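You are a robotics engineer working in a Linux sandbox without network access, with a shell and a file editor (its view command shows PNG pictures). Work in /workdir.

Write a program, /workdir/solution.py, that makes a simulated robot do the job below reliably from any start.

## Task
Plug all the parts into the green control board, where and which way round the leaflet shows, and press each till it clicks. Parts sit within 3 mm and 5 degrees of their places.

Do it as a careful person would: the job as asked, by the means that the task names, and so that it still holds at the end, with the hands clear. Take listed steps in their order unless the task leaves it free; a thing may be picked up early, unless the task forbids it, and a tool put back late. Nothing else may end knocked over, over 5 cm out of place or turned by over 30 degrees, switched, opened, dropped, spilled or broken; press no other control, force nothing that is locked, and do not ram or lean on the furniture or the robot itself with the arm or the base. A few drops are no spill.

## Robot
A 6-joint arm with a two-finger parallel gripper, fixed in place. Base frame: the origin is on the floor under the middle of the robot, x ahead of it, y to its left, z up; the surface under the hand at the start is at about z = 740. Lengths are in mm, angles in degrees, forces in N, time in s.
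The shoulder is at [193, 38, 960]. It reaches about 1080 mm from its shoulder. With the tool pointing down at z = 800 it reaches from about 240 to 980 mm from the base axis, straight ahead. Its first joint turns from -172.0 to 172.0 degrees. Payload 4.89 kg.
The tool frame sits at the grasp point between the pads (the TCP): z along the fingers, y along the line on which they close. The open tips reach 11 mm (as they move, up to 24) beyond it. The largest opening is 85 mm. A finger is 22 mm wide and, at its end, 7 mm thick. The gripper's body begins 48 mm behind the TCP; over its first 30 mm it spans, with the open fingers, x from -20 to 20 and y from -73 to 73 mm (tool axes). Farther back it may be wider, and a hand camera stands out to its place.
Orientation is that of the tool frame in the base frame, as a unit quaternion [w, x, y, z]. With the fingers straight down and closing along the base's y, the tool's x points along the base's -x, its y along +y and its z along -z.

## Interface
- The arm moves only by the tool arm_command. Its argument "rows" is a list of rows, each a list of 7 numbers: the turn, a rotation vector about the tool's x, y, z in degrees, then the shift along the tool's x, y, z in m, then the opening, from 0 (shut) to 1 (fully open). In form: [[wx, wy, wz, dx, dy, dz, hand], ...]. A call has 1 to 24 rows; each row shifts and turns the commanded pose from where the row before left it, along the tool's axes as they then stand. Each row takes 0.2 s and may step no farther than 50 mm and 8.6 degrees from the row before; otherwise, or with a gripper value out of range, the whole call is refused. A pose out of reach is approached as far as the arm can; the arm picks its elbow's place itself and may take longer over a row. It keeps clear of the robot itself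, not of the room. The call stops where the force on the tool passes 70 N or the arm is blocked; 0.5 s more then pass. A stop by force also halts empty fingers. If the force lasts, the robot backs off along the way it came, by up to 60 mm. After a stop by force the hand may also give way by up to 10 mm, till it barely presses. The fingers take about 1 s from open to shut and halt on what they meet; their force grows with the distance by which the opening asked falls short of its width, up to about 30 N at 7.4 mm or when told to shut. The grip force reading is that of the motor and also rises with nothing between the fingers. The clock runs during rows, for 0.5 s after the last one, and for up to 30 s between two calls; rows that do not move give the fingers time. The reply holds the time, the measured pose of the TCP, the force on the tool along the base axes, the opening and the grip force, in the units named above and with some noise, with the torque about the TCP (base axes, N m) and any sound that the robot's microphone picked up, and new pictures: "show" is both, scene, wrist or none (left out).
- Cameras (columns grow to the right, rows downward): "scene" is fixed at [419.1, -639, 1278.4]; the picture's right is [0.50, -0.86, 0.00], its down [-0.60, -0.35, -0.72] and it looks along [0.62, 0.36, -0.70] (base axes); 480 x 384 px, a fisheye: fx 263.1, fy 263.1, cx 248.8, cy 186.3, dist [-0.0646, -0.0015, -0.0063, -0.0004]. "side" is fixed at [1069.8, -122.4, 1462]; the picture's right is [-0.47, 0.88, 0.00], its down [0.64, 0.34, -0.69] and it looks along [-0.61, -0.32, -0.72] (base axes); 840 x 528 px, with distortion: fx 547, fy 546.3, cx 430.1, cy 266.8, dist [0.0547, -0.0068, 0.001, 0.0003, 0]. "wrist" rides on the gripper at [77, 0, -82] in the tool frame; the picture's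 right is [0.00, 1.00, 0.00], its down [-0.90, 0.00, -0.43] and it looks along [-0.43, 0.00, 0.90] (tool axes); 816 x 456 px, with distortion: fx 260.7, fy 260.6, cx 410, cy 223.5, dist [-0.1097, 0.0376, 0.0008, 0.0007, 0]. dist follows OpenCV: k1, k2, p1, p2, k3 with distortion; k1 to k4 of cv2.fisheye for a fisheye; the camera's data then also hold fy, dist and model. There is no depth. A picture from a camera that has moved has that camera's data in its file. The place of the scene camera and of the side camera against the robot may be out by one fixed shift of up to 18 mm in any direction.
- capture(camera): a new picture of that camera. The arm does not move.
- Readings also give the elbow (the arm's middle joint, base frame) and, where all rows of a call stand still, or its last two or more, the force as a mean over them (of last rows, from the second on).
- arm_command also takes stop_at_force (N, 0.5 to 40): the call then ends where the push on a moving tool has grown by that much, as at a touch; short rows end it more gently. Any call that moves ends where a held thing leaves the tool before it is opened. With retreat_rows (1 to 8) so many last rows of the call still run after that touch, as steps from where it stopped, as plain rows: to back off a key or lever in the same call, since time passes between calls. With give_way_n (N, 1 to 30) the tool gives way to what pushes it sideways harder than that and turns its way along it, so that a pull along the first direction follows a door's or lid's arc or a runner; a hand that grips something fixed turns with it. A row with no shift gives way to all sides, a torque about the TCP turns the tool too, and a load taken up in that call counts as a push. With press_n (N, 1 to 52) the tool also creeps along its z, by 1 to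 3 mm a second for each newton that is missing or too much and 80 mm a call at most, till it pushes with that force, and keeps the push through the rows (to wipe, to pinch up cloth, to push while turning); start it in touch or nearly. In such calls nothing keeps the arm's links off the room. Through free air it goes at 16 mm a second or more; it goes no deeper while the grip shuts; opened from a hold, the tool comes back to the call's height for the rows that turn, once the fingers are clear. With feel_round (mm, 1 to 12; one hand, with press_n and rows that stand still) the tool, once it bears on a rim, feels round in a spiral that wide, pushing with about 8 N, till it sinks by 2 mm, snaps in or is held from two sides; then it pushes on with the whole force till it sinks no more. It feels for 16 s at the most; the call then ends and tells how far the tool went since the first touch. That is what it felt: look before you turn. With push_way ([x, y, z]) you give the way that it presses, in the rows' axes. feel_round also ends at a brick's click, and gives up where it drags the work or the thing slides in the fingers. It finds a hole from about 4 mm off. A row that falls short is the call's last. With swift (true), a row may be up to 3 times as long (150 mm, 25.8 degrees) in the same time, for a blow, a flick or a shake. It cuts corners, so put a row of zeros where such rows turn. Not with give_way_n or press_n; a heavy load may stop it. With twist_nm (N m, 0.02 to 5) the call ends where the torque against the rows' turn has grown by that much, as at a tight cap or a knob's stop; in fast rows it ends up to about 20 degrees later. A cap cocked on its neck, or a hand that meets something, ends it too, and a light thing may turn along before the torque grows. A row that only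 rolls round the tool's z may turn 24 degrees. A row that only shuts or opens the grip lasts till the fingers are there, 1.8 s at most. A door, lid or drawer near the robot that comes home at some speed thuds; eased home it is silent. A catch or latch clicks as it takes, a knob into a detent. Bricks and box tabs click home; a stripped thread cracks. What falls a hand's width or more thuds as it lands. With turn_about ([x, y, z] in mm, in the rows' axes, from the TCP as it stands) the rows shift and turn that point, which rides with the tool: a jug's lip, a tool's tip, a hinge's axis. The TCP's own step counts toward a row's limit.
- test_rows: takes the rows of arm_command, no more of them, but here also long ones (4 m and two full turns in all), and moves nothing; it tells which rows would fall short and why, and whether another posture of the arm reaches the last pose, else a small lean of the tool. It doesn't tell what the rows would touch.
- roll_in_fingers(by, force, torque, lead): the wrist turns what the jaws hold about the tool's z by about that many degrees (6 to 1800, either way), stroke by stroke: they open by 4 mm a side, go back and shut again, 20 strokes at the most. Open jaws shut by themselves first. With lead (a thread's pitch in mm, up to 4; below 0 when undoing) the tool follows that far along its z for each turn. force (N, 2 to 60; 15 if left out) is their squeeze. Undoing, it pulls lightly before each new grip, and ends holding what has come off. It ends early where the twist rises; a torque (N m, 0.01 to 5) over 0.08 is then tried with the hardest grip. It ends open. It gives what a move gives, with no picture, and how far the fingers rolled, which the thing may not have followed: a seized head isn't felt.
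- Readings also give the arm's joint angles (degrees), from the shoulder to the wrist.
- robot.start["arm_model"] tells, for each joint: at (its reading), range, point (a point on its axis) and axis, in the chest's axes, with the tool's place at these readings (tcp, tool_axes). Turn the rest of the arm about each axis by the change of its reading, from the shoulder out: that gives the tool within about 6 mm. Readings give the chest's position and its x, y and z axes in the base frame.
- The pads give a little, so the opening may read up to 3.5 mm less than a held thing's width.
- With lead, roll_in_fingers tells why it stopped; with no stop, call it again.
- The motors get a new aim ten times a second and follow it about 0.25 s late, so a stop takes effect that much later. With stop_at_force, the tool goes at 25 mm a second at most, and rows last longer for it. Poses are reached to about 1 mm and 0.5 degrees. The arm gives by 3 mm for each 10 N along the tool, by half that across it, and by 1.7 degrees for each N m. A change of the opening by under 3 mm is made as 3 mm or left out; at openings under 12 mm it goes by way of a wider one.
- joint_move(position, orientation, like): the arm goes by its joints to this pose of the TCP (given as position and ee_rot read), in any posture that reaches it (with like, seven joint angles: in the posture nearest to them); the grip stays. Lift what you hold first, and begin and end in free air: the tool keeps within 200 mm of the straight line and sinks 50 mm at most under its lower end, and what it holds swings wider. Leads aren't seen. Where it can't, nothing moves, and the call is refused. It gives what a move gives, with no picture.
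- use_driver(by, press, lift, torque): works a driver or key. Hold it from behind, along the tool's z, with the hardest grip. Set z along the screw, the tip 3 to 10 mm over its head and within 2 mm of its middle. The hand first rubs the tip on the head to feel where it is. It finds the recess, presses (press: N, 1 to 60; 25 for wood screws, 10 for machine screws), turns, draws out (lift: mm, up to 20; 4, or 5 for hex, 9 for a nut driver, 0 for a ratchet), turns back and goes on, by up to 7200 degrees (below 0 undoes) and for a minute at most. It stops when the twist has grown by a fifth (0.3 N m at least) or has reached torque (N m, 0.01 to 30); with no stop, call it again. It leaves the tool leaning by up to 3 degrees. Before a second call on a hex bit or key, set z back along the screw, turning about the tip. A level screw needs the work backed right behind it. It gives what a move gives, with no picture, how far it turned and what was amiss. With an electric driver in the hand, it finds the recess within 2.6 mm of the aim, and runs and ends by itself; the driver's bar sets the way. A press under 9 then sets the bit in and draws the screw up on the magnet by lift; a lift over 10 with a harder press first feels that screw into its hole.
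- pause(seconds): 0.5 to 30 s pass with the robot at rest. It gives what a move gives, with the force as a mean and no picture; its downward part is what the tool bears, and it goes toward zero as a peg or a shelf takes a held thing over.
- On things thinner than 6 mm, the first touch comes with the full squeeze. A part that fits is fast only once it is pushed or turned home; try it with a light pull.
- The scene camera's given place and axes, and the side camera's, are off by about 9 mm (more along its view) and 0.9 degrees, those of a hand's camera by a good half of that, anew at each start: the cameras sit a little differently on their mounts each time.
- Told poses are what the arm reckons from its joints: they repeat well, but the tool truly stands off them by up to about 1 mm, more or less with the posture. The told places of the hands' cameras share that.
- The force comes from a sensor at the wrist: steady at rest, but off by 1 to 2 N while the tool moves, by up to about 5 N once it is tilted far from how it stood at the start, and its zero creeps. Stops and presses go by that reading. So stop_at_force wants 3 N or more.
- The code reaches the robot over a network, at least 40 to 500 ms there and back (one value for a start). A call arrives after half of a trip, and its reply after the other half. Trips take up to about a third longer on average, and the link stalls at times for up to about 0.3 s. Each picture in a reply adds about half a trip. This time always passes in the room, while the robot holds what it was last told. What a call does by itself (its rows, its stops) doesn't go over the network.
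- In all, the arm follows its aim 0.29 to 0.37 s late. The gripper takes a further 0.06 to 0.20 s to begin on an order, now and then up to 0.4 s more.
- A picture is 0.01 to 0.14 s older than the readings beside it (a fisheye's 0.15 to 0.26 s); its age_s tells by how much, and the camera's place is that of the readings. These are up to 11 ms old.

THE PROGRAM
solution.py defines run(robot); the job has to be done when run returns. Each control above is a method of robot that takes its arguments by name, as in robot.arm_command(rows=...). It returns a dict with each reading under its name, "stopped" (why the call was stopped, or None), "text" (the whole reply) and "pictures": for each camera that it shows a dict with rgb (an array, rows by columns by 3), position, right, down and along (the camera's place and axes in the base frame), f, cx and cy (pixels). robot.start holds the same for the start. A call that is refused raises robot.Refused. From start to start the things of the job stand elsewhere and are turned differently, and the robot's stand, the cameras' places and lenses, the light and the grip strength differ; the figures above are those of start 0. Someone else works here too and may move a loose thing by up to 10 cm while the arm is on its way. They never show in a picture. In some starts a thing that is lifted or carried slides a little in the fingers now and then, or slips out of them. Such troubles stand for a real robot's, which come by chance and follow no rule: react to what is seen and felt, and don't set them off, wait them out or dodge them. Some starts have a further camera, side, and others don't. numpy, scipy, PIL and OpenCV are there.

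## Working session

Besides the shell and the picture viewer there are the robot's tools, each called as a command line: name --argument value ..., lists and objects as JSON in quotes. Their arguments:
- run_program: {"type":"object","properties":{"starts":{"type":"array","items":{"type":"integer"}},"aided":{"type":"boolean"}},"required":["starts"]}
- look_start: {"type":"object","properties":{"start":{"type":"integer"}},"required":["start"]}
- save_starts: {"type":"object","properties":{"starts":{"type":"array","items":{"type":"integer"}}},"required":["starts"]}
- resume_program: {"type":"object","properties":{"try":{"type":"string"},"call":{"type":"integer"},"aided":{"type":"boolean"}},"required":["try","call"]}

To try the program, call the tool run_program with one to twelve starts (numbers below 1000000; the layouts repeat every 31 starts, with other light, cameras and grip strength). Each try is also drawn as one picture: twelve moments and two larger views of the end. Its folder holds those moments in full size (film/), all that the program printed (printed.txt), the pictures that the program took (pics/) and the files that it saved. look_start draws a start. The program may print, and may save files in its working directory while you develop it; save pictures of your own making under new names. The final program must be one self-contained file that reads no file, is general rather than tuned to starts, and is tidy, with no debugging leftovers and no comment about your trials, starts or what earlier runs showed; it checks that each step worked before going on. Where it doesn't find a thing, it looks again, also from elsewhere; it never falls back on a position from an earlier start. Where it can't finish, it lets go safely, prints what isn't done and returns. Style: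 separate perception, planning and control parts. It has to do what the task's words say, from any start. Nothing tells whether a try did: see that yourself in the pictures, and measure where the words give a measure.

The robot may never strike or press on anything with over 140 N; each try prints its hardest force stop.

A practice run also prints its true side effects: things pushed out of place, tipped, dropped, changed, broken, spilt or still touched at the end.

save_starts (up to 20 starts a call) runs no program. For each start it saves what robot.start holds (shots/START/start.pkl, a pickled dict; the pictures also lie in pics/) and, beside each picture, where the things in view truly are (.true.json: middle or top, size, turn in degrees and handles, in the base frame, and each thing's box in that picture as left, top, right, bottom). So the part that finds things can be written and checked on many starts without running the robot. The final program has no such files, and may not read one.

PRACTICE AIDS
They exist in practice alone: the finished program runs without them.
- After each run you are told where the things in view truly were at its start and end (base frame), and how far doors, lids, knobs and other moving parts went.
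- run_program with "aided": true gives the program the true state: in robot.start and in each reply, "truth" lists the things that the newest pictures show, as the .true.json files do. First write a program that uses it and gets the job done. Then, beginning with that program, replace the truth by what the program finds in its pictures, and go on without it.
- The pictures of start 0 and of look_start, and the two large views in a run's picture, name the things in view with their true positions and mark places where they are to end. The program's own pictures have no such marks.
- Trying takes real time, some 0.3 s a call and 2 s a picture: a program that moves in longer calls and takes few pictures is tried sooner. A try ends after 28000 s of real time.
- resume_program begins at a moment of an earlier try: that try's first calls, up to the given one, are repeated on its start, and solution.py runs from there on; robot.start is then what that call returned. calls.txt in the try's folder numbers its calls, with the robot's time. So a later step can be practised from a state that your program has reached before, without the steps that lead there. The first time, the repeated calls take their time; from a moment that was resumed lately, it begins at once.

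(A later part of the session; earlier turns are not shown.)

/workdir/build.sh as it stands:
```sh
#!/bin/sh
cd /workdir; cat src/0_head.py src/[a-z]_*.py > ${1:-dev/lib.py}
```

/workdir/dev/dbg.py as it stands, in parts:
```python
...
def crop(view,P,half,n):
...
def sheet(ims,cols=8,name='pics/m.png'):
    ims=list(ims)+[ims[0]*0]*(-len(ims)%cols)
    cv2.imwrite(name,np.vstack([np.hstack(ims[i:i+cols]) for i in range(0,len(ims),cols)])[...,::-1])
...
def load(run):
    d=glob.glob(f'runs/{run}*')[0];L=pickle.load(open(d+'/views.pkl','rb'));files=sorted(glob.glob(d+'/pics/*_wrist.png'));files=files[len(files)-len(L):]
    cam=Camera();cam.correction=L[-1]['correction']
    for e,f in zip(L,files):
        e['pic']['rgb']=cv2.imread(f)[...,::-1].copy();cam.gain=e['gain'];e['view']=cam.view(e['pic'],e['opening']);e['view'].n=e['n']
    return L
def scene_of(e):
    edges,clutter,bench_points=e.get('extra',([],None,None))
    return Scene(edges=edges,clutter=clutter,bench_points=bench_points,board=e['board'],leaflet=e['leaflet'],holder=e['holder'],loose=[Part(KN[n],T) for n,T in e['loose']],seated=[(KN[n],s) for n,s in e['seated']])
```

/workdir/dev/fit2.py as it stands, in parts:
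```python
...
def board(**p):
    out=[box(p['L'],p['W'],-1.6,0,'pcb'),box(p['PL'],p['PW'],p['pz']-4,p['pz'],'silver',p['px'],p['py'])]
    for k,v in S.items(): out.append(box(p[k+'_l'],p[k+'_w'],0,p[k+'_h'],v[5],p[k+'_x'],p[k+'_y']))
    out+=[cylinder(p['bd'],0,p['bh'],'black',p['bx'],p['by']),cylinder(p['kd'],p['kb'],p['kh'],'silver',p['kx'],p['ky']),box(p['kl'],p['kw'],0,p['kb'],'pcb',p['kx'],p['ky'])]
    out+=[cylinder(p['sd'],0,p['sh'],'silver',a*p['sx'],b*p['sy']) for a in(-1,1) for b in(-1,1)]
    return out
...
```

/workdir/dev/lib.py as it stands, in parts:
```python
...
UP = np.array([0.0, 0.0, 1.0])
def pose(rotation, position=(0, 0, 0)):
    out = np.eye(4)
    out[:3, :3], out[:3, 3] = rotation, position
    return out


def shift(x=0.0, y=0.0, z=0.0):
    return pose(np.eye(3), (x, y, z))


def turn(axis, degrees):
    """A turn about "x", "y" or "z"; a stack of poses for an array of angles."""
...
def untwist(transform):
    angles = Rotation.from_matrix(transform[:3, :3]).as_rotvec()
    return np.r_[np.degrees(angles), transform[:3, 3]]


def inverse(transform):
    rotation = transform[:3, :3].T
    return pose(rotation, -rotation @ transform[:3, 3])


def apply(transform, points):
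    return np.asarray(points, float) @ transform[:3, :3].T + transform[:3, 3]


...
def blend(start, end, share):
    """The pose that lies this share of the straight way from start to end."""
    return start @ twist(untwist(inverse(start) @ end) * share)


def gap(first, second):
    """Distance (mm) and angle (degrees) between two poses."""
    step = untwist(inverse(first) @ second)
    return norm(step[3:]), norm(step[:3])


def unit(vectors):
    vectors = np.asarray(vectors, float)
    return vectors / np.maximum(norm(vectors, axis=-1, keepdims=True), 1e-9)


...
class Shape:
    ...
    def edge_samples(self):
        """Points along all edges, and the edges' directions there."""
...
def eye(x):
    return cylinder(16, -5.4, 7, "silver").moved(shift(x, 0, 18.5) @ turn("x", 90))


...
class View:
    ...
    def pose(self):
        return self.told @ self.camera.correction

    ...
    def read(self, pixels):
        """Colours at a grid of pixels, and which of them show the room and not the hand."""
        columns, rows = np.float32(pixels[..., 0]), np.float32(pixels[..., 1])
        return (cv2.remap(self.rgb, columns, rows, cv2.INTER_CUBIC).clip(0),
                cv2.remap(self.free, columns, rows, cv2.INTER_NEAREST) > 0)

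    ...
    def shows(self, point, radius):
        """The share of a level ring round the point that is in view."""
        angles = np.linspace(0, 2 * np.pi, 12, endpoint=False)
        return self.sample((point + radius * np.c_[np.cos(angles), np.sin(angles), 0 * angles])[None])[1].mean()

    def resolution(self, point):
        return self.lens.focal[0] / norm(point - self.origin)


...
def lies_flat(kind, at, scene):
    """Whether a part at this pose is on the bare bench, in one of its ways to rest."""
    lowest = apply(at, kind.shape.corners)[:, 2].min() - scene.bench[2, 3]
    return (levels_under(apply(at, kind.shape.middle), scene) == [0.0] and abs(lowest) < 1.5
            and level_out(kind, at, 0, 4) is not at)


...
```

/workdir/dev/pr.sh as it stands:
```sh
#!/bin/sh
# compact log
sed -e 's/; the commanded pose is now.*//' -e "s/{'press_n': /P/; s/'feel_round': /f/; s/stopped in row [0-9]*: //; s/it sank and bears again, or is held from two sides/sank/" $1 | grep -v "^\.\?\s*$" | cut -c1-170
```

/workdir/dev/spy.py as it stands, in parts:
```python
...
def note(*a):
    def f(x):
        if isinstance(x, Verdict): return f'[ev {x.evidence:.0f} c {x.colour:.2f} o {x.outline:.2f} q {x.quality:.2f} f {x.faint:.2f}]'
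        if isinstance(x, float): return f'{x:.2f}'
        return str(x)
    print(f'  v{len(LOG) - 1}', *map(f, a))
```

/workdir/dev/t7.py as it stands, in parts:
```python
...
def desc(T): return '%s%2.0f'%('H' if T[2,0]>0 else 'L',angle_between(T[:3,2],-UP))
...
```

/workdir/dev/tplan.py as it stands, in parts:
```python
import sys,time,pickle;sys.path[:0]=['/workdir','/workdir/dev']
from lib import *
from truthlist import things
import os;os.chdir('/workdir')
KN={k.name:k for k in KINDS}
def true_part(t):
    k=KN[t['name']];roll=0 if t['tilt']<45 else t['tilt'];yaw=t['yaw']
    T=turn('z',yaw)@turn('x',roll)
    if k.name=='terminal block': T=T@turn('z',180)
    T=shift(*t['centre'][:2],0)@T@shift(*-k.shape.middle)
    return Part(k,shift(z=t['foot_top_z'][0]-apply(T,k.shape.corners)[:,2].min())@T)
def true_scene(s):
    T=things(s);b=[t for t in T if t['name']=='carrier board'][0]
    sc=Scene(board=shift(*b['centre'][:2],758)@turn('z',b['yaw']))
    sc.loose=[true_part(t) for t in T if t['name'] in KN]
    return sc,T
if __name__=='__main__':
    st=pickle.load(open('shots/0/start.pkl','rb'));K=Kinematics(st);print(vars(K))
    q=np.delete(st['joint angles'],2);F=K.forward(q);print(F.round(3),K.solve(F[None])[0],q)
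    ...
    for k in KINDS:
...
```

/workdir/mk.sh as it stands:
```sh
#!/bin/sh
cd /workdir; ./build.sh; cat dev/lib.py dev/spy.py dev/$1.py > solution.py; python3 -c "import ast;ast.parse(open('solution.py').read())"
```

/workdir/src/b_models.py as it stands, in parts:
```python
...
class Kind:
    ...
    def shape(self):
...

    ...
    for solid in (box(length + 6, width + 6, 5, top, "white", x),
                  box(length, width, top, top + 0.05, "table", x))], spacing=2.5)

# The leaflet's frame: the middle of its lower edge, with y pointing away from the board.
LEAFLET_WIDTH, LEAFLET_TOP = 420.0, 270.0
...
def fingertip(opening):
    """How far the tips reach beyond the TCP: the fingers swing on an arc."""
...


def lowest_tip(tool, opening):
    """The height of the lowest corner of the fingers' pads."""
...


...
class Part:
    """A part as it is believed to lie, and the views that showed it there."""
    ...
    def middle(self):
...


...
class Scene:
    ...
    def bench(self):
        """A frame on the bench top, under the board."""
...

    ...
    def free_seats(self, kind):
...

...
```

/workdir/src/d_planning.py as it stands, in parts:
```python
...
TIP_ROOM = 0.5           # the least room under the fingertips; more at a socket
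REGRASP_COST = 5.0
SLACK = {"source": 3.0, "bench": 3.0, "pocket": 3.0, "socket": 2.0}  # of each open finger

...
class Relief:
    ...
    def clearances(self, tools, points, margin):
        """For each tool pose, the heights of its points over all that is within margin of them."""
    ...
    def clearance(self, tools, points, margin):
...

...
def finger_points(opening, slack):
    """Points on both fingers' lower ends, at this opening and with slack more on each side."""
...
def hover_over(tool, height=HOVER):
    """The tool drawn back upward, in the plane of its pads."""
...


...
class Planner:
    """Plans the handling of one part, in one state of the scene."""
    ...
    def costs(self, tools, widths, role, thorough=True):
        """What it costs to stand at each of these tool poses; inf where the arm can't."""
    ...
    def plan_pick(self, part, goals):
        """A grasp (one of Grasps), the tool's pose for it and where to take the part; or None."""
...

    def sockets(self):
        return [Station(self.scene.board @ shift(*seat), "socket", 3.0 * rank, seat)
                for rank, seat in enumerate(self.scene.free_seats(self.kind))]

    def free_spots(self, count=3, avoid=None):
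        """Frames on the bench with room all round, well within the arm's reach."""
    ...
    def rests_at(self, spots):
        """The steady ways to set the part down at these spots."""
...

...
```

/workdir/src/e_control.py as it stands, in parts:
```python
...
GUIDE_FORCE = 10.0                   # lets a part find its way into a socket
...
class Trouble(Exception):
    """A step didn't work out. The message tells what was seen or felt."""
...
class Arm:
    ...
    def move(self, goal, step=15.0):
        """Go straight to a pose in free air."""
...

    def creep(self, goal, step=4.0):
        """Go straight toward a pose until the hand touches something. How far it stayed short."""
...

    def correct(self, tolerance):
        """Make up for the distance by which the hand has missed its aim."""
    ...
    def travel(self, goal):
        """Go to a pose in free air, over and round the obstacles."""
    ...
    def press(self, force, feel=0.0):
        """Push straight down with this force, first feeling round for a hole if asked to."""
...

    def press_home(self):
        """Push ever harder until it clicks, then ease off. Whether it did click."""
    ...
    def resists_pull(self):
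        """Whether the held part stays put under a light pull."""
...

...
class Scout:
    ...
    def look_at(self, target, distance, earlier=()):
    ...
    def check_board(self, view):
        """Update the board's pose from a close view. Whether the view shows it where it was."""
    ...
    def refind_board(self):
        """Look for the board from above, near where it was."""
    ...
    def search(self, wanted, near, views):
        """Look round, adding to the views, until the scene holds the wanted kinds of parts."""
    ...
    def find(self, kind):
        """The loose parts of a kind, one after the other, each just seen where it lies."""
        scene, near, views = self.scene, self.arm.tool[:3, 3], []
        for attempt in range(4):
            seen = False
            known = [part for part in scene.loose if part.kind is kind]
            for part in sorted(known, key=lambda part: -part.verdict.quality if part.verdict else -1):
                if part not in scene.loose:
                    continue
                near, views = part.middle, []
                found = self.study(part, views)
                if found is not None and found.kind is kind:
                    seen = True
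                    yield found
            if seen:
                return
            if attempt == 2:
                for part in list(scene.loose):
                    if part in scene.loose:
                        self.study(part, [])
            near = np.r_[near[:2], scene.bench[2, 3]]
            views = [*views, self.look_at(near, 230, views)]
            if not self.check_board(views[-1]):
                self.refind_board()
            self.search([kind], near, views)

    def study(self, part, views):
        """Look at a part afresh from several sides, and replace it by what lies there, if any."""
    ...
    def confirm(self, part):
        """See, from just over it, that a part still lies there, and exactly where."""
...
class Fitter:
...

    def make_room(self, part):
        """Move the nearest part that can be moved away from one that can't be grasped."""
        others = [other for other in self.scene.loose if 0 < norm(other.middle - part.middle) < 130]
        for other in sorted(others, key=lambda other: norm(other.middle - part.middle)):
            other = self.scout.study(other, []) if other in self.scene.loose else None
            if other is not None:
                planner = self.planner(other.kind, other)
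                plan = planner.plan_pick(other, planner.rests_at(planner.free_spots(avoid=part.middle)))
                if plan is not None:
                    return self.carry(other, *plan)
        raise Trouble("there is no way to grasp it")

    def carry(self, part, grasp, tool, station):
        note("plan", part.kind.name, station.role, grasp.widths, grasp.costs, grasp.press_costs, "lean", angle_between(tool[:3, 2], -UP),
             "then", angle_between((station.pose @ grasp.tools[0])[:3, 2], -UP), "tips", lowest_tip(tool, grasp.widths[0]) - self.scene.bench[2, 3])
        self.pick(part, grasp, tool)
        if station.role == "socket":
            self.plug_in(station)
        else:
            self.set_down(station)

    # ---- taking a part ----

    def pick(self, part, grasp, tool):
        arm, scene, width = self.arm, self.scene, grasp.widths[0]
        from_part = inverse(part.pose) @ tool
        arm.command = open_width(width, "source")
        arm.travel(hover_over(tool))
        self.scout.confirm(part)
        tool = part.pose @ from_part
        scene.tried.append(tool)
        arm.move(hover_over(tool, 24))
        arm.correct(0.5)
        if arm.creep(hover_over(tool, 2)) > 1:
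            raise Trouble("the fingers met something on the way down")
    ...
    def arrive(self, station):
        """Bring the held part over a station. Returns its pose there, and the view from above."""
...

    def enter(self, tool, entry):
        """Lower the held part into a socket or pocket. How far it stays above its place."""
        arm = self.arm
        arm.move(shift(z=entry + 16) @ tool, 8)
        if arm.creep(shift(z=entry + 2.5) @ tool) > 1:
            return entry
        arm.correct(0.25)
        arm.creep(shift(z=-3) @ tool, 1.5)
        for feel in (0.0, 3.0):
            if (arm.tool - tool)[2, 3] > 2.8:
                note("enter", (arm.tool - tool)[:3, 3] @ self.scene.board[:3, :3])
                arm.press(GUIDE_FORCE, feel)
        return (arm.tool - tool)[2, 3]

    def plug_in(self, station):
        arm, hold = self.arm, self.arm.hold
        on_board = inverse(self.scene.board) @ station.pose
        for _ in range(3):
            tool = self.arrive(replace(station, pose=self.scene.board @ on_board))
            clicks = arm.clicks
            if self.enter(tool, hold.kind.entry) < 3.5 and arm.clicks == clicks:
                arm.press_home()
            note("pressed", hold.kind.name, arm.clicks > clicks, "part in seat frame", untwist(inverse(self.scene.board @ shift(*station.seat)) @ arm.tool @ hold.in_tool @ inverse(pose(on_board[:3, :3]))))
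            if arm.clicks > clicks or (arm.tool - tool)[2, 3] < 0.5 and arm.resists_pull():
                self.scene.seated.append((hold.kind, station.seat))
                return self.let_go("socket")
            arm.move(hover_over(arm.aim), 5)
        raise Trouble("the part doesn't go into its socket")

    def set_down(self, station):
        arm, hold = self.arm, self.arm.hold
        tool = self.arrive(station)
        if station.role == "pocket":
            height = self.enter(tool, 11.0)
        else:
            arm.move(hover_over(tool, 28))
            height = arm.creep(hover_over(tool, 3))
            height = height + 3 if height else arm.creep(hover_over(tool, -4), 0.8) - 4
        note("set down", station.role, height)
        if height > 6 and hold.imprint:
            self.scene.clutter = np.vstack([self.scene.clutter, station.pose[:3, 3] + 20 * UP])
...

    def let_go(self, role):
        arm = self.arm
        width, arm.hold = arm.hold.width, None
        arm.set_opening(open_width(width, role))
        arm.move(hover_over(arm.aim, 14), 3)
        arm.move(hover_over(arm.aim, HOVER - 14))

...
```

View /workdir/pics/m.png

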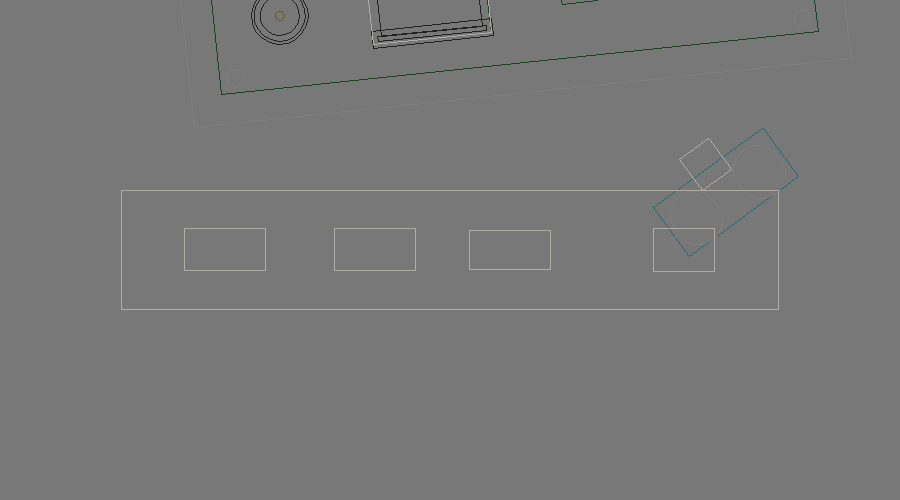

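```bash
cd /workdir && python3 - <<'EOF'
p='src/e_control.py'; s=open(p).read()
def rep(a,b,n=1):
    global s
    assert s.count(a)>=1,a
    s=s.replace(a,b)
a=s.index('    def enter(self, tool, entry):'); b=s.index('    def let_go(self, role):')
s=s[:a]+'''    def enter(self, tool, entry):
        """Lower the held part into a socket or pocket. Whether it has got past the rim."""
        arm = self.arm
        arm.move(shift(z=entry + 16) @ tool, 8)
        if arm.creep(shift(z=entry + 2.5) @ tool) > 1:
            return False
        arm.correct(0.25)
        arm.creep(shift(z=-3) @ tool, 1.5)
        inside = max(3.0, min((arm.tool - tool)[2, 3] - 2, entry - 2.5))
        for feel in (0.0, 3.0):
            if (arm.tool - tool)[2, 3] > inside:
                note("enter", (arm.tool - tool)[:3, 3] @ self.scene.board[:3, :3])
                arm.press(GUIDE_FORCE, feel)
        return (arm.tool - tool)[2, 3] < inside + 0.5

    def plug_in(self, station):
        arm, hold = self.arm, self.arm.hold
        on_board = inverse(self.scene.board) @ station.pose
        for attempt in range(3):
            held = hold.in_tool
            tool = self.arrive(replace(station, pose=self.scene.board @ on_board))
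            if attempt and max(gap(held, hold.in_tool)) > 0.5:
                raise Trouble("the part gives way in the fingers")
            clicks = arm.clicks
            if self.enter(tool, hold.kind.entry) and arm.clicks == clicks:
                arm.press_home()
            note("pressed", hold.kind.name, arm.clicks > clicks, "part in seat frame", untwist(inverse(self.scene.board @ shift(*station.seat)) @ arm.tool @ hold.in_tool @ inverse(pose(on_board[:3, :3]))))
            if arm.clicks > clicks or (arm.tool - tool)[2, 3] < 0.5 and arm.resists_pull():
                self.scene.seated.append((hold.kind, station.seat))
                return self.let_go("socket")
            arm.move(hover_over(arm.aim), 5)
        raise Trouble("the part doesn't go into its socket")

    def set_down(self, station):
        arm, hold = self.arm, self.arm.hold
        tool = self.arrive(station)
        if station.role == "pocket":
            if not self.enter(tool, POCKET_ENTRY):
                raise Trouble("the part doesn't go into the holder")
        else:
            arm.move(hover_over(tool, 28))
            short = arm.creep(hover_over(tool, 3)) or arm.creep(hover_over(tool, -4), 0.8) - 7
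            note("set down", station.role, short + 3)
            if short > 3 and hold.imprint:
                self.scene.clutter = np.vstack([self.scene.clutter, station.pose[:3, 3] + 20 * UP])
                raise Trouble("something is in the way where the part was to be set down")
        self.scene.loose.append(Part(hold.kind, arm.tool @ hold.in_tool))
        self.let_go(station.role)

'''+s[b:]
a=s.index('    def make_room(self, part):'); b=s.index('    def carry(self')
s=s[:a]+'''    def make_room(self, part):
        """For a part that can't be grasped: move a part that is in the way, or else push it free."""
        scene = self.scene
        alone = Planner(self.arm.kinematics, replace(scene, loose=[]), part.kind)
        places = np.array([part.middle, *[socket.pose[:3, 3] for socket in alone.sockets()]])
        distances = {other: norm(places - other.middle, axis=1).min() for other in scene.loose}
        if alone.plan_pick(part, alone.sockets()) is not None:
            for other in sorted(distances, key=distances.get):
                if other is not part and other in scene.loose and distances[other] < 130:
                    other = self.scout.study(other, [])
                    planner = other and self.planner(other.kind, other)
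                    plan = other and planner.plan_pick(other, planner.rests_at(planner.free_spots(avoid=part.middle)))
                    if plan:
                        return self.carry(other, *plan)
        self.nudge(part)

    def nudge(self, part):
        """Push a part into the open with the shut fingertips."""
        arm = self.arm
        stroke = self.planner(part.kind, part).plan_nudge(part)
        if stroke is None:
            raise Trouble("there is no way to grasp it")
        start, end = stroke
        note("nudge", part.middle, start[:3, 3], end[:3, 3], lowest_tip(start, 0))
        arm.command = 0.0
        arm.travel(hover_over(start))
        self.scout.confirm(part)
        if arm.creep(start) < 1.5:
            pushed = max(NUDGE - arm.creep(end, 3), 0)
            part.pose = shift(*pushed * unit((end - start)[:3, 3])) @ part.pose
            arm.move(blend(arm.aim, start, 0.1), 3)
        arm.move(hover_over(arm.aim), 6)

'''+s[b:]
rep('''        scene, near, views = self.scene, self.arm.tool[:3, 3], []
        for attempt in range(4):
            seen = False
            known = [part for part in scene.loose if part.kind is kind]
''','''        scene, near, views = self.scene, self.arm.tool[:3, 3], []
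        wanted = [kind] * len(scene.free_seats(kind))
        for attempt in range(4):
            if sum(part.kind is kind for part in scene.loose) < len(wanted):
                near = np.r_[near[:2], scene.bench[2, 3]]
                views = [*views, self.look_at(near, 230, views)]
                if not self.check_board(views[-1]):
                    self.refind_board()
                self.search(wanted, near, views)
            seen = False
            known = [part for part in scene.loose if part.kind is kind]
''')
rep('''                        self.study(part, [])
            near = np.r_[near[:2], scene.bench[2, 3]]
            views = [*views, self.look_at(near, 230, views)]
            if not self.check_board(views[-1]):
                self.refind_board()
            self.search([kind], near, views)
''','''                        self.study(part, [])
''')
rep("            if attempt == 2:\n                for part in list(scene.loose):","            if attempt == 1:\n                for part in list(scene.loose):")
open(p,'w').write(s)

p='src/b_models.py'; s=open(p).read()
rep('''# The leaflet's frame''','''POCKET_ENTRY = 11.0      # a part first meets the holder this far above its place there

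# The leaflet's frame''')
rep("spacing=2.5)\n\nPOCKET","spacing=2.5)\nPOCKET")
open(p,'w').write(s)

p='src/d_planning.py'; s=open(p).read()
rep("REGRASP_COST = 5.0\n","NUDGE = 28.0             # a part that can't be grasped is pushed this far\nREGRASP_COST = 5.0\n")
rep('''    def sockets(self):''','''    def plan_nudge(self, part):
        """The poses between which the shut fingertips push the part toward more room, or None."""
        def astray(point):
            return norm((self.scene.bench_points - point)[:, :2], axis=1).min()

        outline = apply(part.pose, self.kind.shape.edge_samples[0])
        best, least = None, np.inf
        for bearing, lean in product(range(0, 360, 15), (0, 20, -20, 40, -40)):
            frame = shift(*part.middle[:2]) @ turn("z", bearing)
            way = frame[:3, 0]
            path = np.array([shift(*way * NUDGE * share) for share in (0.25, 0.5, 0.75, 1.0, 1.3)])
            if (self.fine.clearance(path, outline, 0.5).min() < -1.5
                    or astray(part.middle + NUDGE * way) > max(astray(part.middle), 12)):
                continue
            crowding = sum((self.coarse.clearances(path[3:4], outline * (1, 1, 0) + self.scene.bench[2, 3] * UP, margin)
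                            < -0.5).mean() for margin in (4, 12, 24))
            ahead = apply(inverse(frame), outline)
            ahead = ahead[np.abs(ahead[:, 1]) < 8]
            for yaw in (0, 90, 180, 270):
                hand = turn("y", lean) @ turn("z", yaw) @ turn("y", 180) @ shift(z=-fingertip(0))
                front = apply(hand, finger_points(0.0, 0.0))
                front = front[front[:, 2] < 15, 0].max()
                tools = np.array([frame @ shift(ahead[:, 0].min() - front + step) @ hand
                                  for step in np.linspace(-4, NUDGE, 9)])
                tools[:, 2, 3] += 1.5 - self.fine.clearance(tools, finger_points(0.0, 0.0), 1.5).min()
                bite = ahead[:, 2].max() - lowest_tip(tools[0], 0)
                if bite > 2.5:
                    cost = self.costs(tools[::4], np.zeros(3), None).max() + 5 * crowding + 12 / bite
                    if cost < least:
                        best, least = tools[[0, -1]], cost
        return best

    def sockets(self):''')
open(p,'w').write(s)
EOF
./build.sh; cat > /tmp/a.py <<'EOF'
import sys;sys.path.insert(0,'/workdir/dev')
from t7 import *
for s in (2,1,10):
    sc=scene(s)
    for part in sc.loose:
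        if not lies_flat(part.kind,part.pose,sc) or s==2 and part.kind.name[:3] in 'pro bla':
            t=time.time();r=Planner(K,sc,part.kind,part).plan_nudge(part)
            H=inverse(sc.holder)
            print(s,part.kind.name,apply(H,part.middle),None if r is None else (apply(H,r[:,:3,3]),desc(r[0]),lowest_tip(r[0],0)),time.time()-t)
EOF
python3 /tmp/a.py
```

```text
2 blade fuse [-165.56  222.41    2.35] (array([[-194.25,  219.4 ,   25.52],
       [-162.42,  222.74,   25.52]]), 'L 0', np.float64(741.5)) 0.2992236614227295
2 distance sensor [90.15 21.77  4.47] None 0.03596162796020508
2 processor module [-176.64  -64.58    9.15] (array([[-208.69,  -59.5 ,   25.52],
       [-177.08,  -64.51,   25.52]]), 'L 0', np.float64(741.5)) 0.2813730239868164
1 distance sensor [-58.72 -25.49   5.33] None 0.03532099723815918
10 blade fuse [102.66  11.58   7.35] (array([[ 98.99, -14.5 ,  30.52],
       [103.45,  17.19,  30.52]]), 'L 0', np.float64(746.5)) 0.3594624996185303
```

```bash
cd /workdir && python3 - <<'EOF'
p='src/d_planning.py'; s=open(p).read()
def rep(a,b,n=1):
    global s
    assert s.count(a)>=1,a
    s=s.replace(a,b)
rep('''        best, least = None, np.inf
        for bearing, lean''','''        sunk = min(self.fine.clearance(np.eye(4)[None], outline, 0)[0], 0)
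        best, least = None, np.inf
        for bearing, lean''')
rep("outline, 0.5).min() < -1.5","outline, 0).min() < sunk - 1.5")
open(p,'w').write(s)
EOF
./build.sh; python3 /tmp/a.py; ./mk.sh m_all
```

```text
2 blade fuse [-165.56  222.41    2.35] (array([[-194.25,  219.4 ,   25.52],
       [-162.42,  222.74,   25.52]]), 'L 0', np.float64(741.5)) 0.21904230117797852
2 distance sensor [90.15 21.77  4.47] (array([[52.48, 17.81, 30.52],
       [84.31, 21.15, 30.52]]), 'L 0', np.float64(746.5)) 0.3602426052093506
2 processor module [-176.64  -64.58    9.15] (array([[-208.69,  -59.5 ,   25.52],
       [-177.08,  -64.51,   25.52]]), 'L 0', np.float64(741.5)) 0.20932435989379883
1 distance sensor [-58.72 -25.49   5.33] (array([[-91.33, -16.14,  30.52],
       [-60.57, -24.96,  30.52]]), 'L 0', np.float64(746.5)) 0.14437460899353027
10 blade fuse [102.66  11.58   7.35] (array([[ 98.99, -14.5 ,  30.52],
       [103.45,  17.19,  30.52]]), 'L 0', np.float64(746.5)) 0.2893187999725342
```

run_program --starts '[33,35,37,38,58,59]'

```text
start 33: the program ran to its end; ended at 1077 s after 521 calls; force stops 0; side effects: none; picture: runs/016_start33/film.png
truly, at the start (base frame, mm): carrier board middle [605.0, 308.0, 759.0], turned -45.0 degrees; processor module middle [331.0, 334.0, 749.0], turned -6.0 degrees; motor driver middle [661.0, 418.0, 751.0], turned 99.0 degrees; motor driver middle [731.0, 204.0, 751.0], turned -36.0 degrees; radio module middle [461.0, 408.0, 749.0], turned -175.0 degrees; relay middle [621.0, 95.0, 748.0], turned 152.0 degrees; relay middle [698.0, 94.0, 748.0], turned -130.0 degrees; terminal block middle [367.0, 237.0, 746.0], turned -121.0 degrees; terminal block middle [505.0, 462.0, 746.0], turned 143.0 degrees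; blade fuse middle [561.0, 506.0, 743.0], turned -128.0 degrees; display module middle [383.0, 390.0, 749.0], turned -36.0 degrees; buzzer middle [429.0, 359.0, 749.0], turned 145.0 degrees; distance sensor middle [566.0, 181.0, 749.0], turned -15.0 degrees; speed knob middle [585.0, 38.0, 748.0], turned -48.0 degrees; lithium cell middle [216.0, 648.0, 757.0], turned -45.0 degrees; lithium cell middle [177.0, 610.0, 757.0], turned -45.0 degrees
truly, at the end (base frame, mm): carrier board middle [605.0, 308.0, 759.0], turned -45.0 degrees; processor module middle [595.0, 318.0, 767.0], turned -45.0 degrees; motor driver middle [633.0, 280.0, 768.0], turned -45.0 degrees; motor driver middle [660.0, 253.0, 768.0], turned -44.0 degrees; radio module middle [553.0, 360.0, 771.0], turned -45.0 degrees; relay middle [694.0, 287.0, 769.0], turned 135.0 degrees; relay middle [669.0, 312.0, 769.0], turned 134.0 degrees; terminal block middle [613.0, 367.0, 768.0], turned 135.0 degrees; terminal block middle [585.0, 396.0, 768.0], turned 135.0 degrees; blade fuse middle [641.0, 340.0, 767.0], turned 136.0 degrees; display module middle [554.0, 297.0, 767.0], turned -45.0 degrees; buzzer middle [517.0, 331.0, 766.0], turned 174.0 degrees; distance sensor middle [622.0, 226.0, 772.0], turned -45.0 degrees; speed knob middle [588.0, 260.0, 774.0], turned -81.0 degrees; control board leaflet middle [828.0, 479.0, 873.0], turned -35.0 degrees; parts holder middle [485.0, 223.0, 748.0], turned -49.0 degrees
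                                                                                                                                                                                                                                                                                                                                                                                                                                                                                                                                                                                                                                                                                                                                                                                                                                                                                                                                                                                                                                                                                                                                                                                                                                                                                                                                                                                                                                                                                                                                                                                                                                                                                                                                                                                                                                                                                                                                                                                                                                                                                                                                                                                                                                                                                                                                                                                                                                                                                                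                                                                        
mem MB 484
cpu 186
DONE 13

start 35: the program ran to its end; ended at 1262 s after 522 calls; force stops 0; side effects: none; picture: runs/016_start35/film.png
truly, at the start (base frame, mm): carrier board middle [590.0, -496.0, 759.0], turned -180.0 degrees; processor module middle [764.0, -559.0, 749.0], turned -32.0 degrees; motor driver middle [589.0, -618.0, 751.0], turned 170.0 degrees; motor driver middle [419.0, -607.0, 751.0], turned -55.0 degrees; radio module middle [568.0, -297.0, 749.0], turned 131.0 degrees; relay middle [334.0, -470.0, 748.0], turned -7.0 degrees; relay middle [446.0, -398.0, 748.0], turned -9.0 degrees; terminal block middle [767.0, -346.0, 746.0], turned -40.0 degrees; terminal block middle [770.0, -417.0, 746.0], turned -125.0 degrees; blade fuse middle [789.0, -504.0, 743.0], turned -14.0 degrees; display module middle [739.0, -467.0, 749.0], turned -169.0 degrees; buzzer middle [689.0, -280.0, 749.0], turned -68.0 degrees; distance sensor middle [416.0, -328.0, 747.0], turned -104.0 degrees; speed knob middle [356.0, -348.0, 748.0], turned 28.0 degrees; parts holder middle [590.0, -356.0, 748.0], turned -180.0 degrees; yellow lead middle [233.0, -346.0, 748.0]
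truly, at the end (base frame, mm): carrier board middle [586.0, -495.0, 759.0], turned 179.0 degrees; processor module middle [600.0, -495.0, 767.0], turned 179.0 degrees; motor driver middle [546.0, -494.0, 768.0], turned 179.0 degrees; motor driver middle [508.0, -493.0, 768.0], turned 180.0 degrees; radio module middle [660.0, -496.0, 771.0], turned 180.0 degrees; relay middle [507.0, -541.0, 769.0], turned -1.0 degrees; relay middle [543.0, -542.0, 769.0], turned -1.0 degrees; terminal block middle [661.0, -544.0, 768.0], turned -1.0 degrees; terminal block middle [621.0, -543.0, 768.0], turned -2.0 degrees; blade fuse middle [582.0, -542.0, 767.0], turned 1.0 degrees; display module middle [614.0, -451.0, 767.0], turned 179.0 degrees; buzzer middle [664.0, -450.0, 766.0], turned -125.0 degrees; distance sensor middle [516.0, -448.0, 772.0], turned 178.0 degrees; speed knob middle [564.0, -448.0, 774.0], turned 96.0 degrees; control board leaflet middle [537.0, -779.0, 873.0], turned 177.0 degrees; parts holder middle [590.0, -356.0, 748.0], turned -180.0 degrees
                                                                                                                                                                                                                                                                                                                                                                                                                                                                                                                                                                                                                                                                                                                                                                                                                                                                                                                                                                                                                                                                                                                                                                                                                                                                                                                                                                   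                                                                                                                                                                                                                                                                                                                                                                                                                                                                                                                                                                                                                                                                                                                                                                                                                                                                                                                                                                                                                                                                                                                                                                                                     
mem MB 459
cpu 166
DONE 13

start 37: the program ran to its end; ended at 1221 s after 595 calls; force stops 0; side effects: none; picture: runs/016_start37/film.png
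truly, at the start (base frame, mm): carrier board middle [488.0, -574.0, 759.0], turned 171.0 degrees; processor module middle [642.0, -353.0, 749.0], turned -29.0 degrees; motor driver middle [223.0, -433.0, 751.0], turned 179.0 degrees; motor driver middle [232.0, -550.0, 751.0], turned 80.0 degrees; radio module middle [704.0, -560.0, 749.0], turned 25.0 degrees; relay middle [299.0, -516.0, 748.0], turned -157.0 degrees; relay middle [573.0, -348.0, 748.0], turned -148.0 degrees; terminal block middle [289.0, -409.0, 746.0], turned 56.0 degrees; terminal block middle [349.0, -387.0, 746.0], turned 135.0 degrees; blade fuse middle [640.0, -533.0, 743.0], turned -11.0 degrees; display module middle [686.0, -475.0, 749.0], turned 59.0 degrees; buzzer middle [647.0, -672.0, 749.0], turned 62.0 degrees; distance sensor middle [287.0, -591.0, 747.0], turned 36.0 degrees; speed knob middle [286.0, -456.0, 748.0], turned -61.0 degrees; black lead middle [133.0, -556.0, 748.0]; blue lead middle [132.0, -476.0, 748.0]
truly, at the end (base frame, mm): carrier board middle [488.0, -573.0, 759.0], turned 171.0 degrees; processor module middle [502.0, -576.0, 767.0], turned 171.0 degrees; motor driver middle [411.0, -561.0, 768.0], turned 171.0 degrees; motor driver middle [448.0, -567.0, 768.0], turned 171.0 degrees; radio module middle [561.0, -585.0, 771.0], turned 171.0 degrees; relay middle [439.0, -614.0, 769.0], turned -9.0 degrees; relay middle [403.0, -609.0, 769.0], turned -9.0 degrees; terminal block middle [516.0, -626.0, 768.0], turned -9.0 degrees; terminal block middle [555.0, -632.0, 768.0], turned 171.0 degrees; blade fuse middle [477.0, -620.0, 767.0], turned -9.0 degrees; display module middle [522.0, -534.0, 767.0], turned 171.0 degrees; buzzer middle [572.0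, -540.0, 766.0], turned 41.0 degrees; distance sensor middle [426.0, -518.0, 772.0], turned 172.0 degrees; speed knob middle [473.0, -525.0, 774.0], turned 8.0 degrees; control board leaflet middle [436.0, -819.0, 873.0], turned -175.0 degrees; parts holder middle [490.0, -406.0, 748.0], turned 180.0 degrees
                                                                                                                                                                                                                                                                                                                                                                                                                                                                                                                                                                                                                                                                                                                                                                                                                                                                                                                                                                                                                                                                                                                                                                                                                                                                                                                                                                                                                                                                                                                                                                                                                                                                                                                                                                                                                                                                                                                                                                                                                                                                                                                                                                         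                                                                                                                                                                                                                                                                                                                                                                                               
mem MB 472
cpu 176
DONE 13

start 38: the program ran to its end; ended at 993 s after 496 calls; force stops 0; side effects: none; picture: runs/016_start38/film.png
truly, at the start (base frame, mm): carrier board middle [653.0, -491.0, 759.0], turned -179.0 degrees; processor module middle [830.0, -514.0, 749.0], turned -119.0 degrees; motor driver middle [826.0, -390.0, 751.0], turned -129.0 degrees; motor driver middle [420.0, -582.0, 751.0], turned -116.0 degrees; radio module middle [869.0, -439.0, 749.0], turned 74.0 degrees; relay middle [488.0, -513.0, 748.0], turned 108.0 degrees; relay middle [459.0, -325.0, 748.0], turned 72.0 degrees; terminal block middle [802.0, -580.0, 746.0], turned -45.0 degrees; terminal block middle [461.0, -402.0, 746.0], turned -1.0 degrees; blade fuse middle [507.0, -281.0, 743.0], turned 146.0 degrees; display module middle [800.0, -270.0, 749.0], turned 158.0 degrees; buzzer middle [789.0, -344.0, 749.0], turned 90.0 degrees; distance sensor middle [708.0, -256.0, 747.0], turned 55.0 degrees; speed knob middle [418.0, -380.0, 748.0], turned -58.0 degrees; yellow lead middle [283.0, -346.0, 748.0]; parts holder middle [640.0, -356.0, 748.0], turned -180.0 degrees
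truly, at the end (base frame, mm): carrier board middle [653.0, -491.0, 759.0], turned -179.0 degrees; processor module middle [668.0, -490.0, 767.0], turned -179.0 degrees; motor driver middle [575.0, -492.0, 768.0], turned -179.0 degrees; motor driver middle [613.0, -491.0, 768.0], turned -179.0 degrees; radio module middle [727.0, -490.0, 771.0], turned -180.0 degrees; relay middle [612.0, -539.0, 769.0], turned 1.0 degrees; relay middle [576.0, -540.0, 769.0], turned 1.0 degrees; terminal block middle [730.0, -538.0, 768.0], turned 0.0 degrees; terminal block middle [690.0, -538.0, 768.0], turned 0.0 degrees; blade fuse middle [651.0, -539.0, 767.0], turned 0.0 degrees; display module middle [680.0, -446.0, 767.0], turned -179.0 degrees; buzzer middle [730.0, -444.0, 766.0], turned 15.0 degrees; distance sensor middle [582.0, -446.0, 772.0], turned -180.0 degrees; speed knob middle [630.0, -445.0, 774.0], turned -4.0 degrees; control board leaflet middle [637.0, -728.0, 873.0], turned -178.0 degrees; parts holder middle [640.0, -356.0, 748.0], turned -180.0 degrees
                                                                                                                                                                                                                                                                                                                                                                                                                                                                                                                                                                                                                                                                                                                                                                                                                                                                                                                                                                                                                                                                                                                                                                                                                                                                                                                                                                 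                                                                                                                                                                                                                                                                                                                                                                                                                                                                                                                                                                                                                                                                                                                                                                                                                                                                                                                                                                                                                                                                                                                                                                                                       
mem MB 418
cpu 148
DONE 13

start 58: the program ran to its end; ended at 1174 s after 542 calls; force stops 0; side effects: none; picture: runs/016_start58/film.png
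truly, at the start (base frame, mm): carrier board middle [772.0, -511.0, 759.0], turned -88.0 degrees; processor module middle [953.0, -377.0, 749.0], turned 72.0 degrees; motor driver middle [639.0, -315.0, 751.0], turned 141.0 degrees; motor driver middle [748.0, -278.0, 751.0], turned 24.0 degrees; radio module middle [646.0, -492.0, 749.0], turned 127.0 degrees; relay middle [809.0, -275.0, 748.0], turned 143.0 degrees; relay middle [596.0, -541.0, 748.0], turned 145.0 degrees; terminal block middle [947.0, -295.0, 746.0], turned -37.0 degrees; terminal block middle [890.0, -279.0, 746.0], turned -92.0 degrees; blade fuse middle [648.0, -437.0, 743.0], turned 6.0 degrees; display module middle [933.0, -495.0, 749.0], turned -134.0 degrees; buzzer middle [947.0, -555.0, 749.0], turned -103.0 degrees; distance sensor middle [573.0, -359.0, 747.0], turned -20.0 degrees; speed knob middle [565.0, -433.0, 748.0], turned -158.0 degrees; black plug middle [330.0, -486.0, 766.0], turned 0.0 degrees; blue plug middle [330.0, -446.0, 766.0], turned 0.0 degrees
truly, at the end (base frame, mm): carrier board middle [771.0, -511.0, 759.0], turned -88.0 degrees; processor module middle [771.0, -496.0, 767.0], turned -88.0 degrees; motor driver middle [774.0, -588.0, 768.0], turned -88.0 degrees; motor driver middle [773.0, -550.0, 768.0], turned -88.0 degrees; radio module middle [769.0, -437.0, 771.0], turned -88.0 degrees; relay middle [821.0, -551.0, 769.0], turned 93.0 degrees; relay middle [822.0, -587.0, 769.0], turned 92.0 degrees; terminal block middle [817.0, -433.0, 768.0], turned 93.0 degrees; terminal block middle [818.0, -473.0, 768.0], turned 92.0 degrees; blade fuse middle [820.0, -512.0, 767.0], turned 92.0 degrees; display module middle [727.0, -484.0, 767.0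], turned -88.0 degrees; buzzer middle [723.0, -434.0, 766.0], turned -92.0 degrees; distance sensor middle [712.0, -356.0, 759.0], turned 0.0 degrees; speed knob middle [565.0, -433.0, 748.0], turned -158.0 degrees; parts holder middle [790.0, -355.0, 748.0], turned 180.0 degrees; yellow lead middle [433.0, -346.0, 748.0]
                                                                                                                                                                                                                                                                                                                                                                                                                                                                                                                                                                                                                                                                                                                                                                                                                                                                                                                                                                                                                                                                                                                                                                                                                                                                                                                                                                                                                                                                                                                                                                                                                                                                                                                                                                                                                                                                                                                                                                                                                                                                                                                                                           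                                                                                                                                                                                                                                                                                                                                                                                                             
mem MB 433
cpu 181
DONE 11

start 59: the program ran to its end; ended at 921 s after 479 calls; force stops 0; side effects: none; picture: runs/016_start59/film.png
truly, at the start (base frame, mm): carrier board middle [442.0, 629.0, 759.0], turned -95.0 degrees; processor module middle [501.0, 796.0, 749.0], turned -27.0 degrees; motor driver middle [460.0, 353.0, 751.0], turned -58.0 degrees; motor driver middle [491.0, 452.0, 751.0], turned 14.0 degrees; radio module middle [233.0, 703.0, 749.0], turned -21.0 degrees; relay middle [248.0, 638.0, 748.0], turned -177.0 degrees; relay middle [249.0, 521.0, 748.0], turned -21.0 degrees; terminal block middle [243.0, 404.0, 746.0], turned 101.0 degrees; terminal block middle [564.0, 620.0, 746.0], turned -41.0 degrees; blade fuse middle [288.0, 789.0, 743.0], turned -29.0 degrees; display module middle [369.0, 406.0, 749.0], turned -6.0 degrees; buzzer middle [422.0, 784.0, 749.0], turned 70.0 degrees; distance sensor middle [350.0, 337.0, 747.0], turned 1.0 degrees; speed knob middle [562.0, 787.0, 748.0], turned 55.0 degrees; red plug middle [556.0, 130.0, 766.0], turned 90.0 degrees; red plug middle [516.0, 130.0, 766.0], turned 90.0 degrees
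truly, at the end (base frame, mm): carrier board middle [442.0, 626.0, 759.0], turned -95.0 degrees; processor module middle [444.0, 640.0, 767.0], turned -95.0 degrees; motor driver middle [436.0, 548.0, 768.0], turned -95.0 degrees; motor driver middle [439.0, 586.0, 768.0], turned -95.0 degrees; radio module middle [449.0, 699.0, 771.0], turned -95.0 degrees; relay middle [487.0, 580.0, 769.0], turned 85.0 degrees; relay middle [483.0, 544.0, 769.0], turned 86.0 degrees; terminal block middle [493.0, 657.0, 768.0], turned 85.0 degrees; terminal block middle [497.0, 697.0, 768.0], turned 85.0 degrees; blade fuse middle [490.0, 619.0, 768.0], turned 85.0 degrees; display module middle [401.0, 657.0, 767.0], turned -95.0 degrees; buzzer middle [403.0, 707.0, 766.0], turned 7.0 degrees; distance sensor middle [391.0, 560.0, 772.0], turned -95.0 degrees; speed knob middle [395.0, 608.0, 774.0], turned 96.0 degrees; control board leaflet middle [696.0, 579.0, 873.0], turned -92.0 degrees; parts holder middle [306.0, 590.0, 748.0], turned -90.0 degrees
                                                                                                                                                                                                                                                                                                                                                                                                                                                                                                                                                                                                                                                                                                                                                                                                                                                                                                                                                                                                                                                                                                                                                                                                                                                                                                                                                                                      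                                                                                                                                                                                                                                                                                                                                                                                                                                                                                                                                                                                                                                                                                                                                                                                                                                                                                                                                                                                                                                                                                                                                                                                  
mem MB 440
cpu 161
DONE 13
```

```bash
cd /workdir; dev/pr.sh runs/016_start58/printed.txt | sed -n '/== distance/,$p' | cut -c1-150 | head -60; cat > /tmp/a.py <<'EOF'
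import sys;sys.path.insert(0,'/workdir/dev')
from dbg import *
L=load('016_start37')
sc=scene_of(L[-1]);ims=[]
P=apply(sc.board,(-56,48,12))
vs=[e['view'] for e in L[-45:] if len(e['seated'])>=8 and e['view'].shows(P,35)>.8]
def side(v): return apply(inverse(sc.board),v.origin)[1]-48
vs.sort(key=side)
for v in vs[:2]+vs[-2:]:
    print(side(v),v.resolution(P));ims.append(crop(v,P,45,400)[0])
# the leaflet
C=apply(sc.leaflet,(0,70,130))
best=sorted([e['view'] for e in L],key=lambda v:-v.shows(C,100)*v.resolution(C))[:3]
sheet(ims,4)
EOF
python3 /tmp/a.py; ls pics | head -50
```

```text
== distance sensor call 405 t 857.0 loose 3 cpu 127
  v77 study distance sensor [ev 3823 c 0.79 o 0.85 q 0.67 f 0.38] up [ 0.  1. -0.] moved 0.20
  v77 plan distance sensor pocket [44.99] [0.7] [1.49] lean 25.00 then 64.99 tips 3.03
  v78 confirm [-0.    0.4  -0.    0.11  0.   -0.41] [ev 1632 c 0.49 o 0.77 q 0.38 f 0.45]
  v78 touch 3.03 None
  v78 grip 44.80 44.99 [1.2, 0.7, -1.9] [-0.2   0.1   0.13 -0.18 -0.14 -0.18]
  v80 in hand 0.00 [1.88 0.   1.41] 0.82216096 down [-0.91  0.    0.42]
  v80 holder [-0.    0.03  0.11  0.42  0.48  0.07]
  v82 study distance sensor [ev 283 c 0.73 o 0.49 q 0.36 f 0.36] up [ 0.01 -0.07 -1.  ] moved 29.42
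  v82 plan distance sensor bench [44.99] [2.31] [6.11] lean 64.27 then 30.00 tips 11.63
  v83 confirm [ 0.17  0.36 -0.21 -0.04  0.02  0.07] [ev -584 c 0.36 o 0.06 q 0.02 f 0.23]
distance sensor: the part isn't where it was seen
  v85 study distance sensor [ev 393 c 0.73 o 0.76 q 0.55 f 0.53] up [-0.85  0.05  0.53] moved 22.48
  v85 plan distance sensor socket [13.84] [1.14] [0.29] lean 8.46 then 50.00 tips 10.86
  v86 confirm [-0.45  0.9  -0.12 -1.8  -0.09  0.75] [ev 89 c 0.74 o 0.50 q 0.37 f 0.33]
  v86 touch 12.33 None
  v86 grip 13.70 13.84 [-0.2, -0.2, -0.8] [-0.15  0.25 -0.03  0.    0.01  0.27]
  v88 in hand 0.00 [0. 0. 0.] 0.4434599 down [-0.77  0.01  0.64]
  v88 board [0.02 0.51 0.54 0.  ] 1
  v88 enter [-0.09  0.16 11.35]
   #464 t989.1 P10.0} heard=None went=None F=[-4.0, -3.9, 9.9] w=13.7 :: None
  v88 enter [ 0.02  0.35 11.25]
   #465 t994.0 P10.0, f3.0} heard=None went=[2.5, -0.7, -5.5] F=[-3.3, -5.2, 3.7] w=13.7 :: sank
   #466 t996.0 P20.0} heard=None went=None F=[-4.7, -6.2, 19.4] w=13.7 :: None
   #467 t998.2 P30.0} heard=None went=None F=[-3.1, -14.4, 26.7] w=13.7 :: None
   #468 t1000.2 P42.0} heard=None went=None F=[-4.6, -19.5, 41.2] w=13.7 :: None
  v88 pressed distance sensor False part in seat frame [ 0.4  -0.13 -0.53  1.3   3.28  0.18]
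  v89 in hand 0.00 [2.17 0.   1.85] 0.43542662 down [-0.77  0.    0.64]
  v89 board [-0.01 -0.33 -0.28  0.  ] 1
distance sensor: the part gives way in the fingers
  v90 in hand 0.00 [-3.58  0.   -3.05] 0.33606917 down [0. 0. 1.]
  v90 set down bench -4.00
  v92 study distance sensor [ev 3653 c 0.79 o 0.82 q 0.65 f 0.43] up [ 0.02  1.   -0.02] moved 15.48
  v92 plan distance sensor pocket [44.99] [0.78] [1.69] lean 26.05 then 64.99 tips 3.46
  v93 confirm [-1.02 -0.24 -1.18  0.16 -0.36 -0.19] [ev 1953 c 0.59 o 0.82 q 0.49 f 0.48]
  v93 touch 4.20 None
  v93 grip 44.80 44.99 [-1.0, -1.0, 0.8] [-0.1   0.06 -0.33 -0.25  0.12  0.06]
  v95 in hand 0.00 [0. 0. 0.] 0.88982654 down [-0.91  0.01  0.42]
  v95 holder [ 0.01  0.01 -0.26 -0.2  -0.47 -0.12]
  v97 study distance sensor [ev 321 c 0.73 o 0.58 q 0.42 f 0.57] up [-0.05 -0.09 -0.99] moved 22.67
  v97 plan distance sensor bench [44.99] [2.28] [6.17] lean 60.23 then 35.00 tips 3.67
  v98 confirm [ 0.5   0.34  0.04 -0.05  0.18  0.22] [ev -659 c 0.34 o 0.15 q 0.05 f 0.18]
distance sensor: the part isn't where it was seen
  v100 study distance sensor [ev 286 c 0.74 o 0.58 q 0.43 f 0.54] up [-0.06 -0.09 -0.99] moved 6.66
  v100 plan distance sensor bench [44.99] [1.99] [5.38] lean 60.44 then 35.00 tips 9.19
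  v101 confirm [-0.06 -0.39  0.13  0.1   0.01 -0.22] [ev -427 c 0.40 o 0.09 q 0.04 f 0.31]
distance sensor: the part isn't where it was seen
  v103 study distance sensor [ev 326 c 0.74 o 0.54 q 0.40 f 0.49] up [-0.05  0.08 -1.  ] moved 2.33
  v103 plan distance sensor bench [44.99] [1.65] [5.04] lean 35.76 then 50.00 tips 5.68
  v104 confirm [ 0.27 -0.12 -0.09 -0.02  0.1  -0.04] [ev -1302 c 0.24 o 0.05 q 0.01 f 0.11]
distance sensor: the part isn't where it was seen
  v106 study distance sensor [ev 383 c 0.65 o 0.58 q 0.38 f 0.48] up [-0.01 -0.07 -1.  ] moved 5.86
  v106 plan distance sensor bench [44.99] [1.58] [4.2] lean 64.13 then 30.00 tips 12.75
  v107 confirm [ 0.08 -3.37  0.09  1.25  0.06  0.63] [ev -388 c 0.37 o 0.12 q 0.04 f 0.30]
distance sensor: the part isn't where it was seen
GAVE UP
mem MB 433
cpu 181
DONE 11
-259.0857199008305 0.8769566785631102
-194.27717222619083 1.1488287611920662
-45.16787562310168 1.7008039799798176
-30.829971297546763 1.2478601260168227
leaf0.png
leaf1.png
leaf10.png
leaf11.png
leaf12.png
leaf13.png
leaf14.png
leaf2.png
leaf3.png
leaf4.png
leaf5.png
leaf6.png
leaf7.png
leaf8.png
leaf9.png
m.png
m2.png
m3.png
mos_pcb.png
mos_top.png
```

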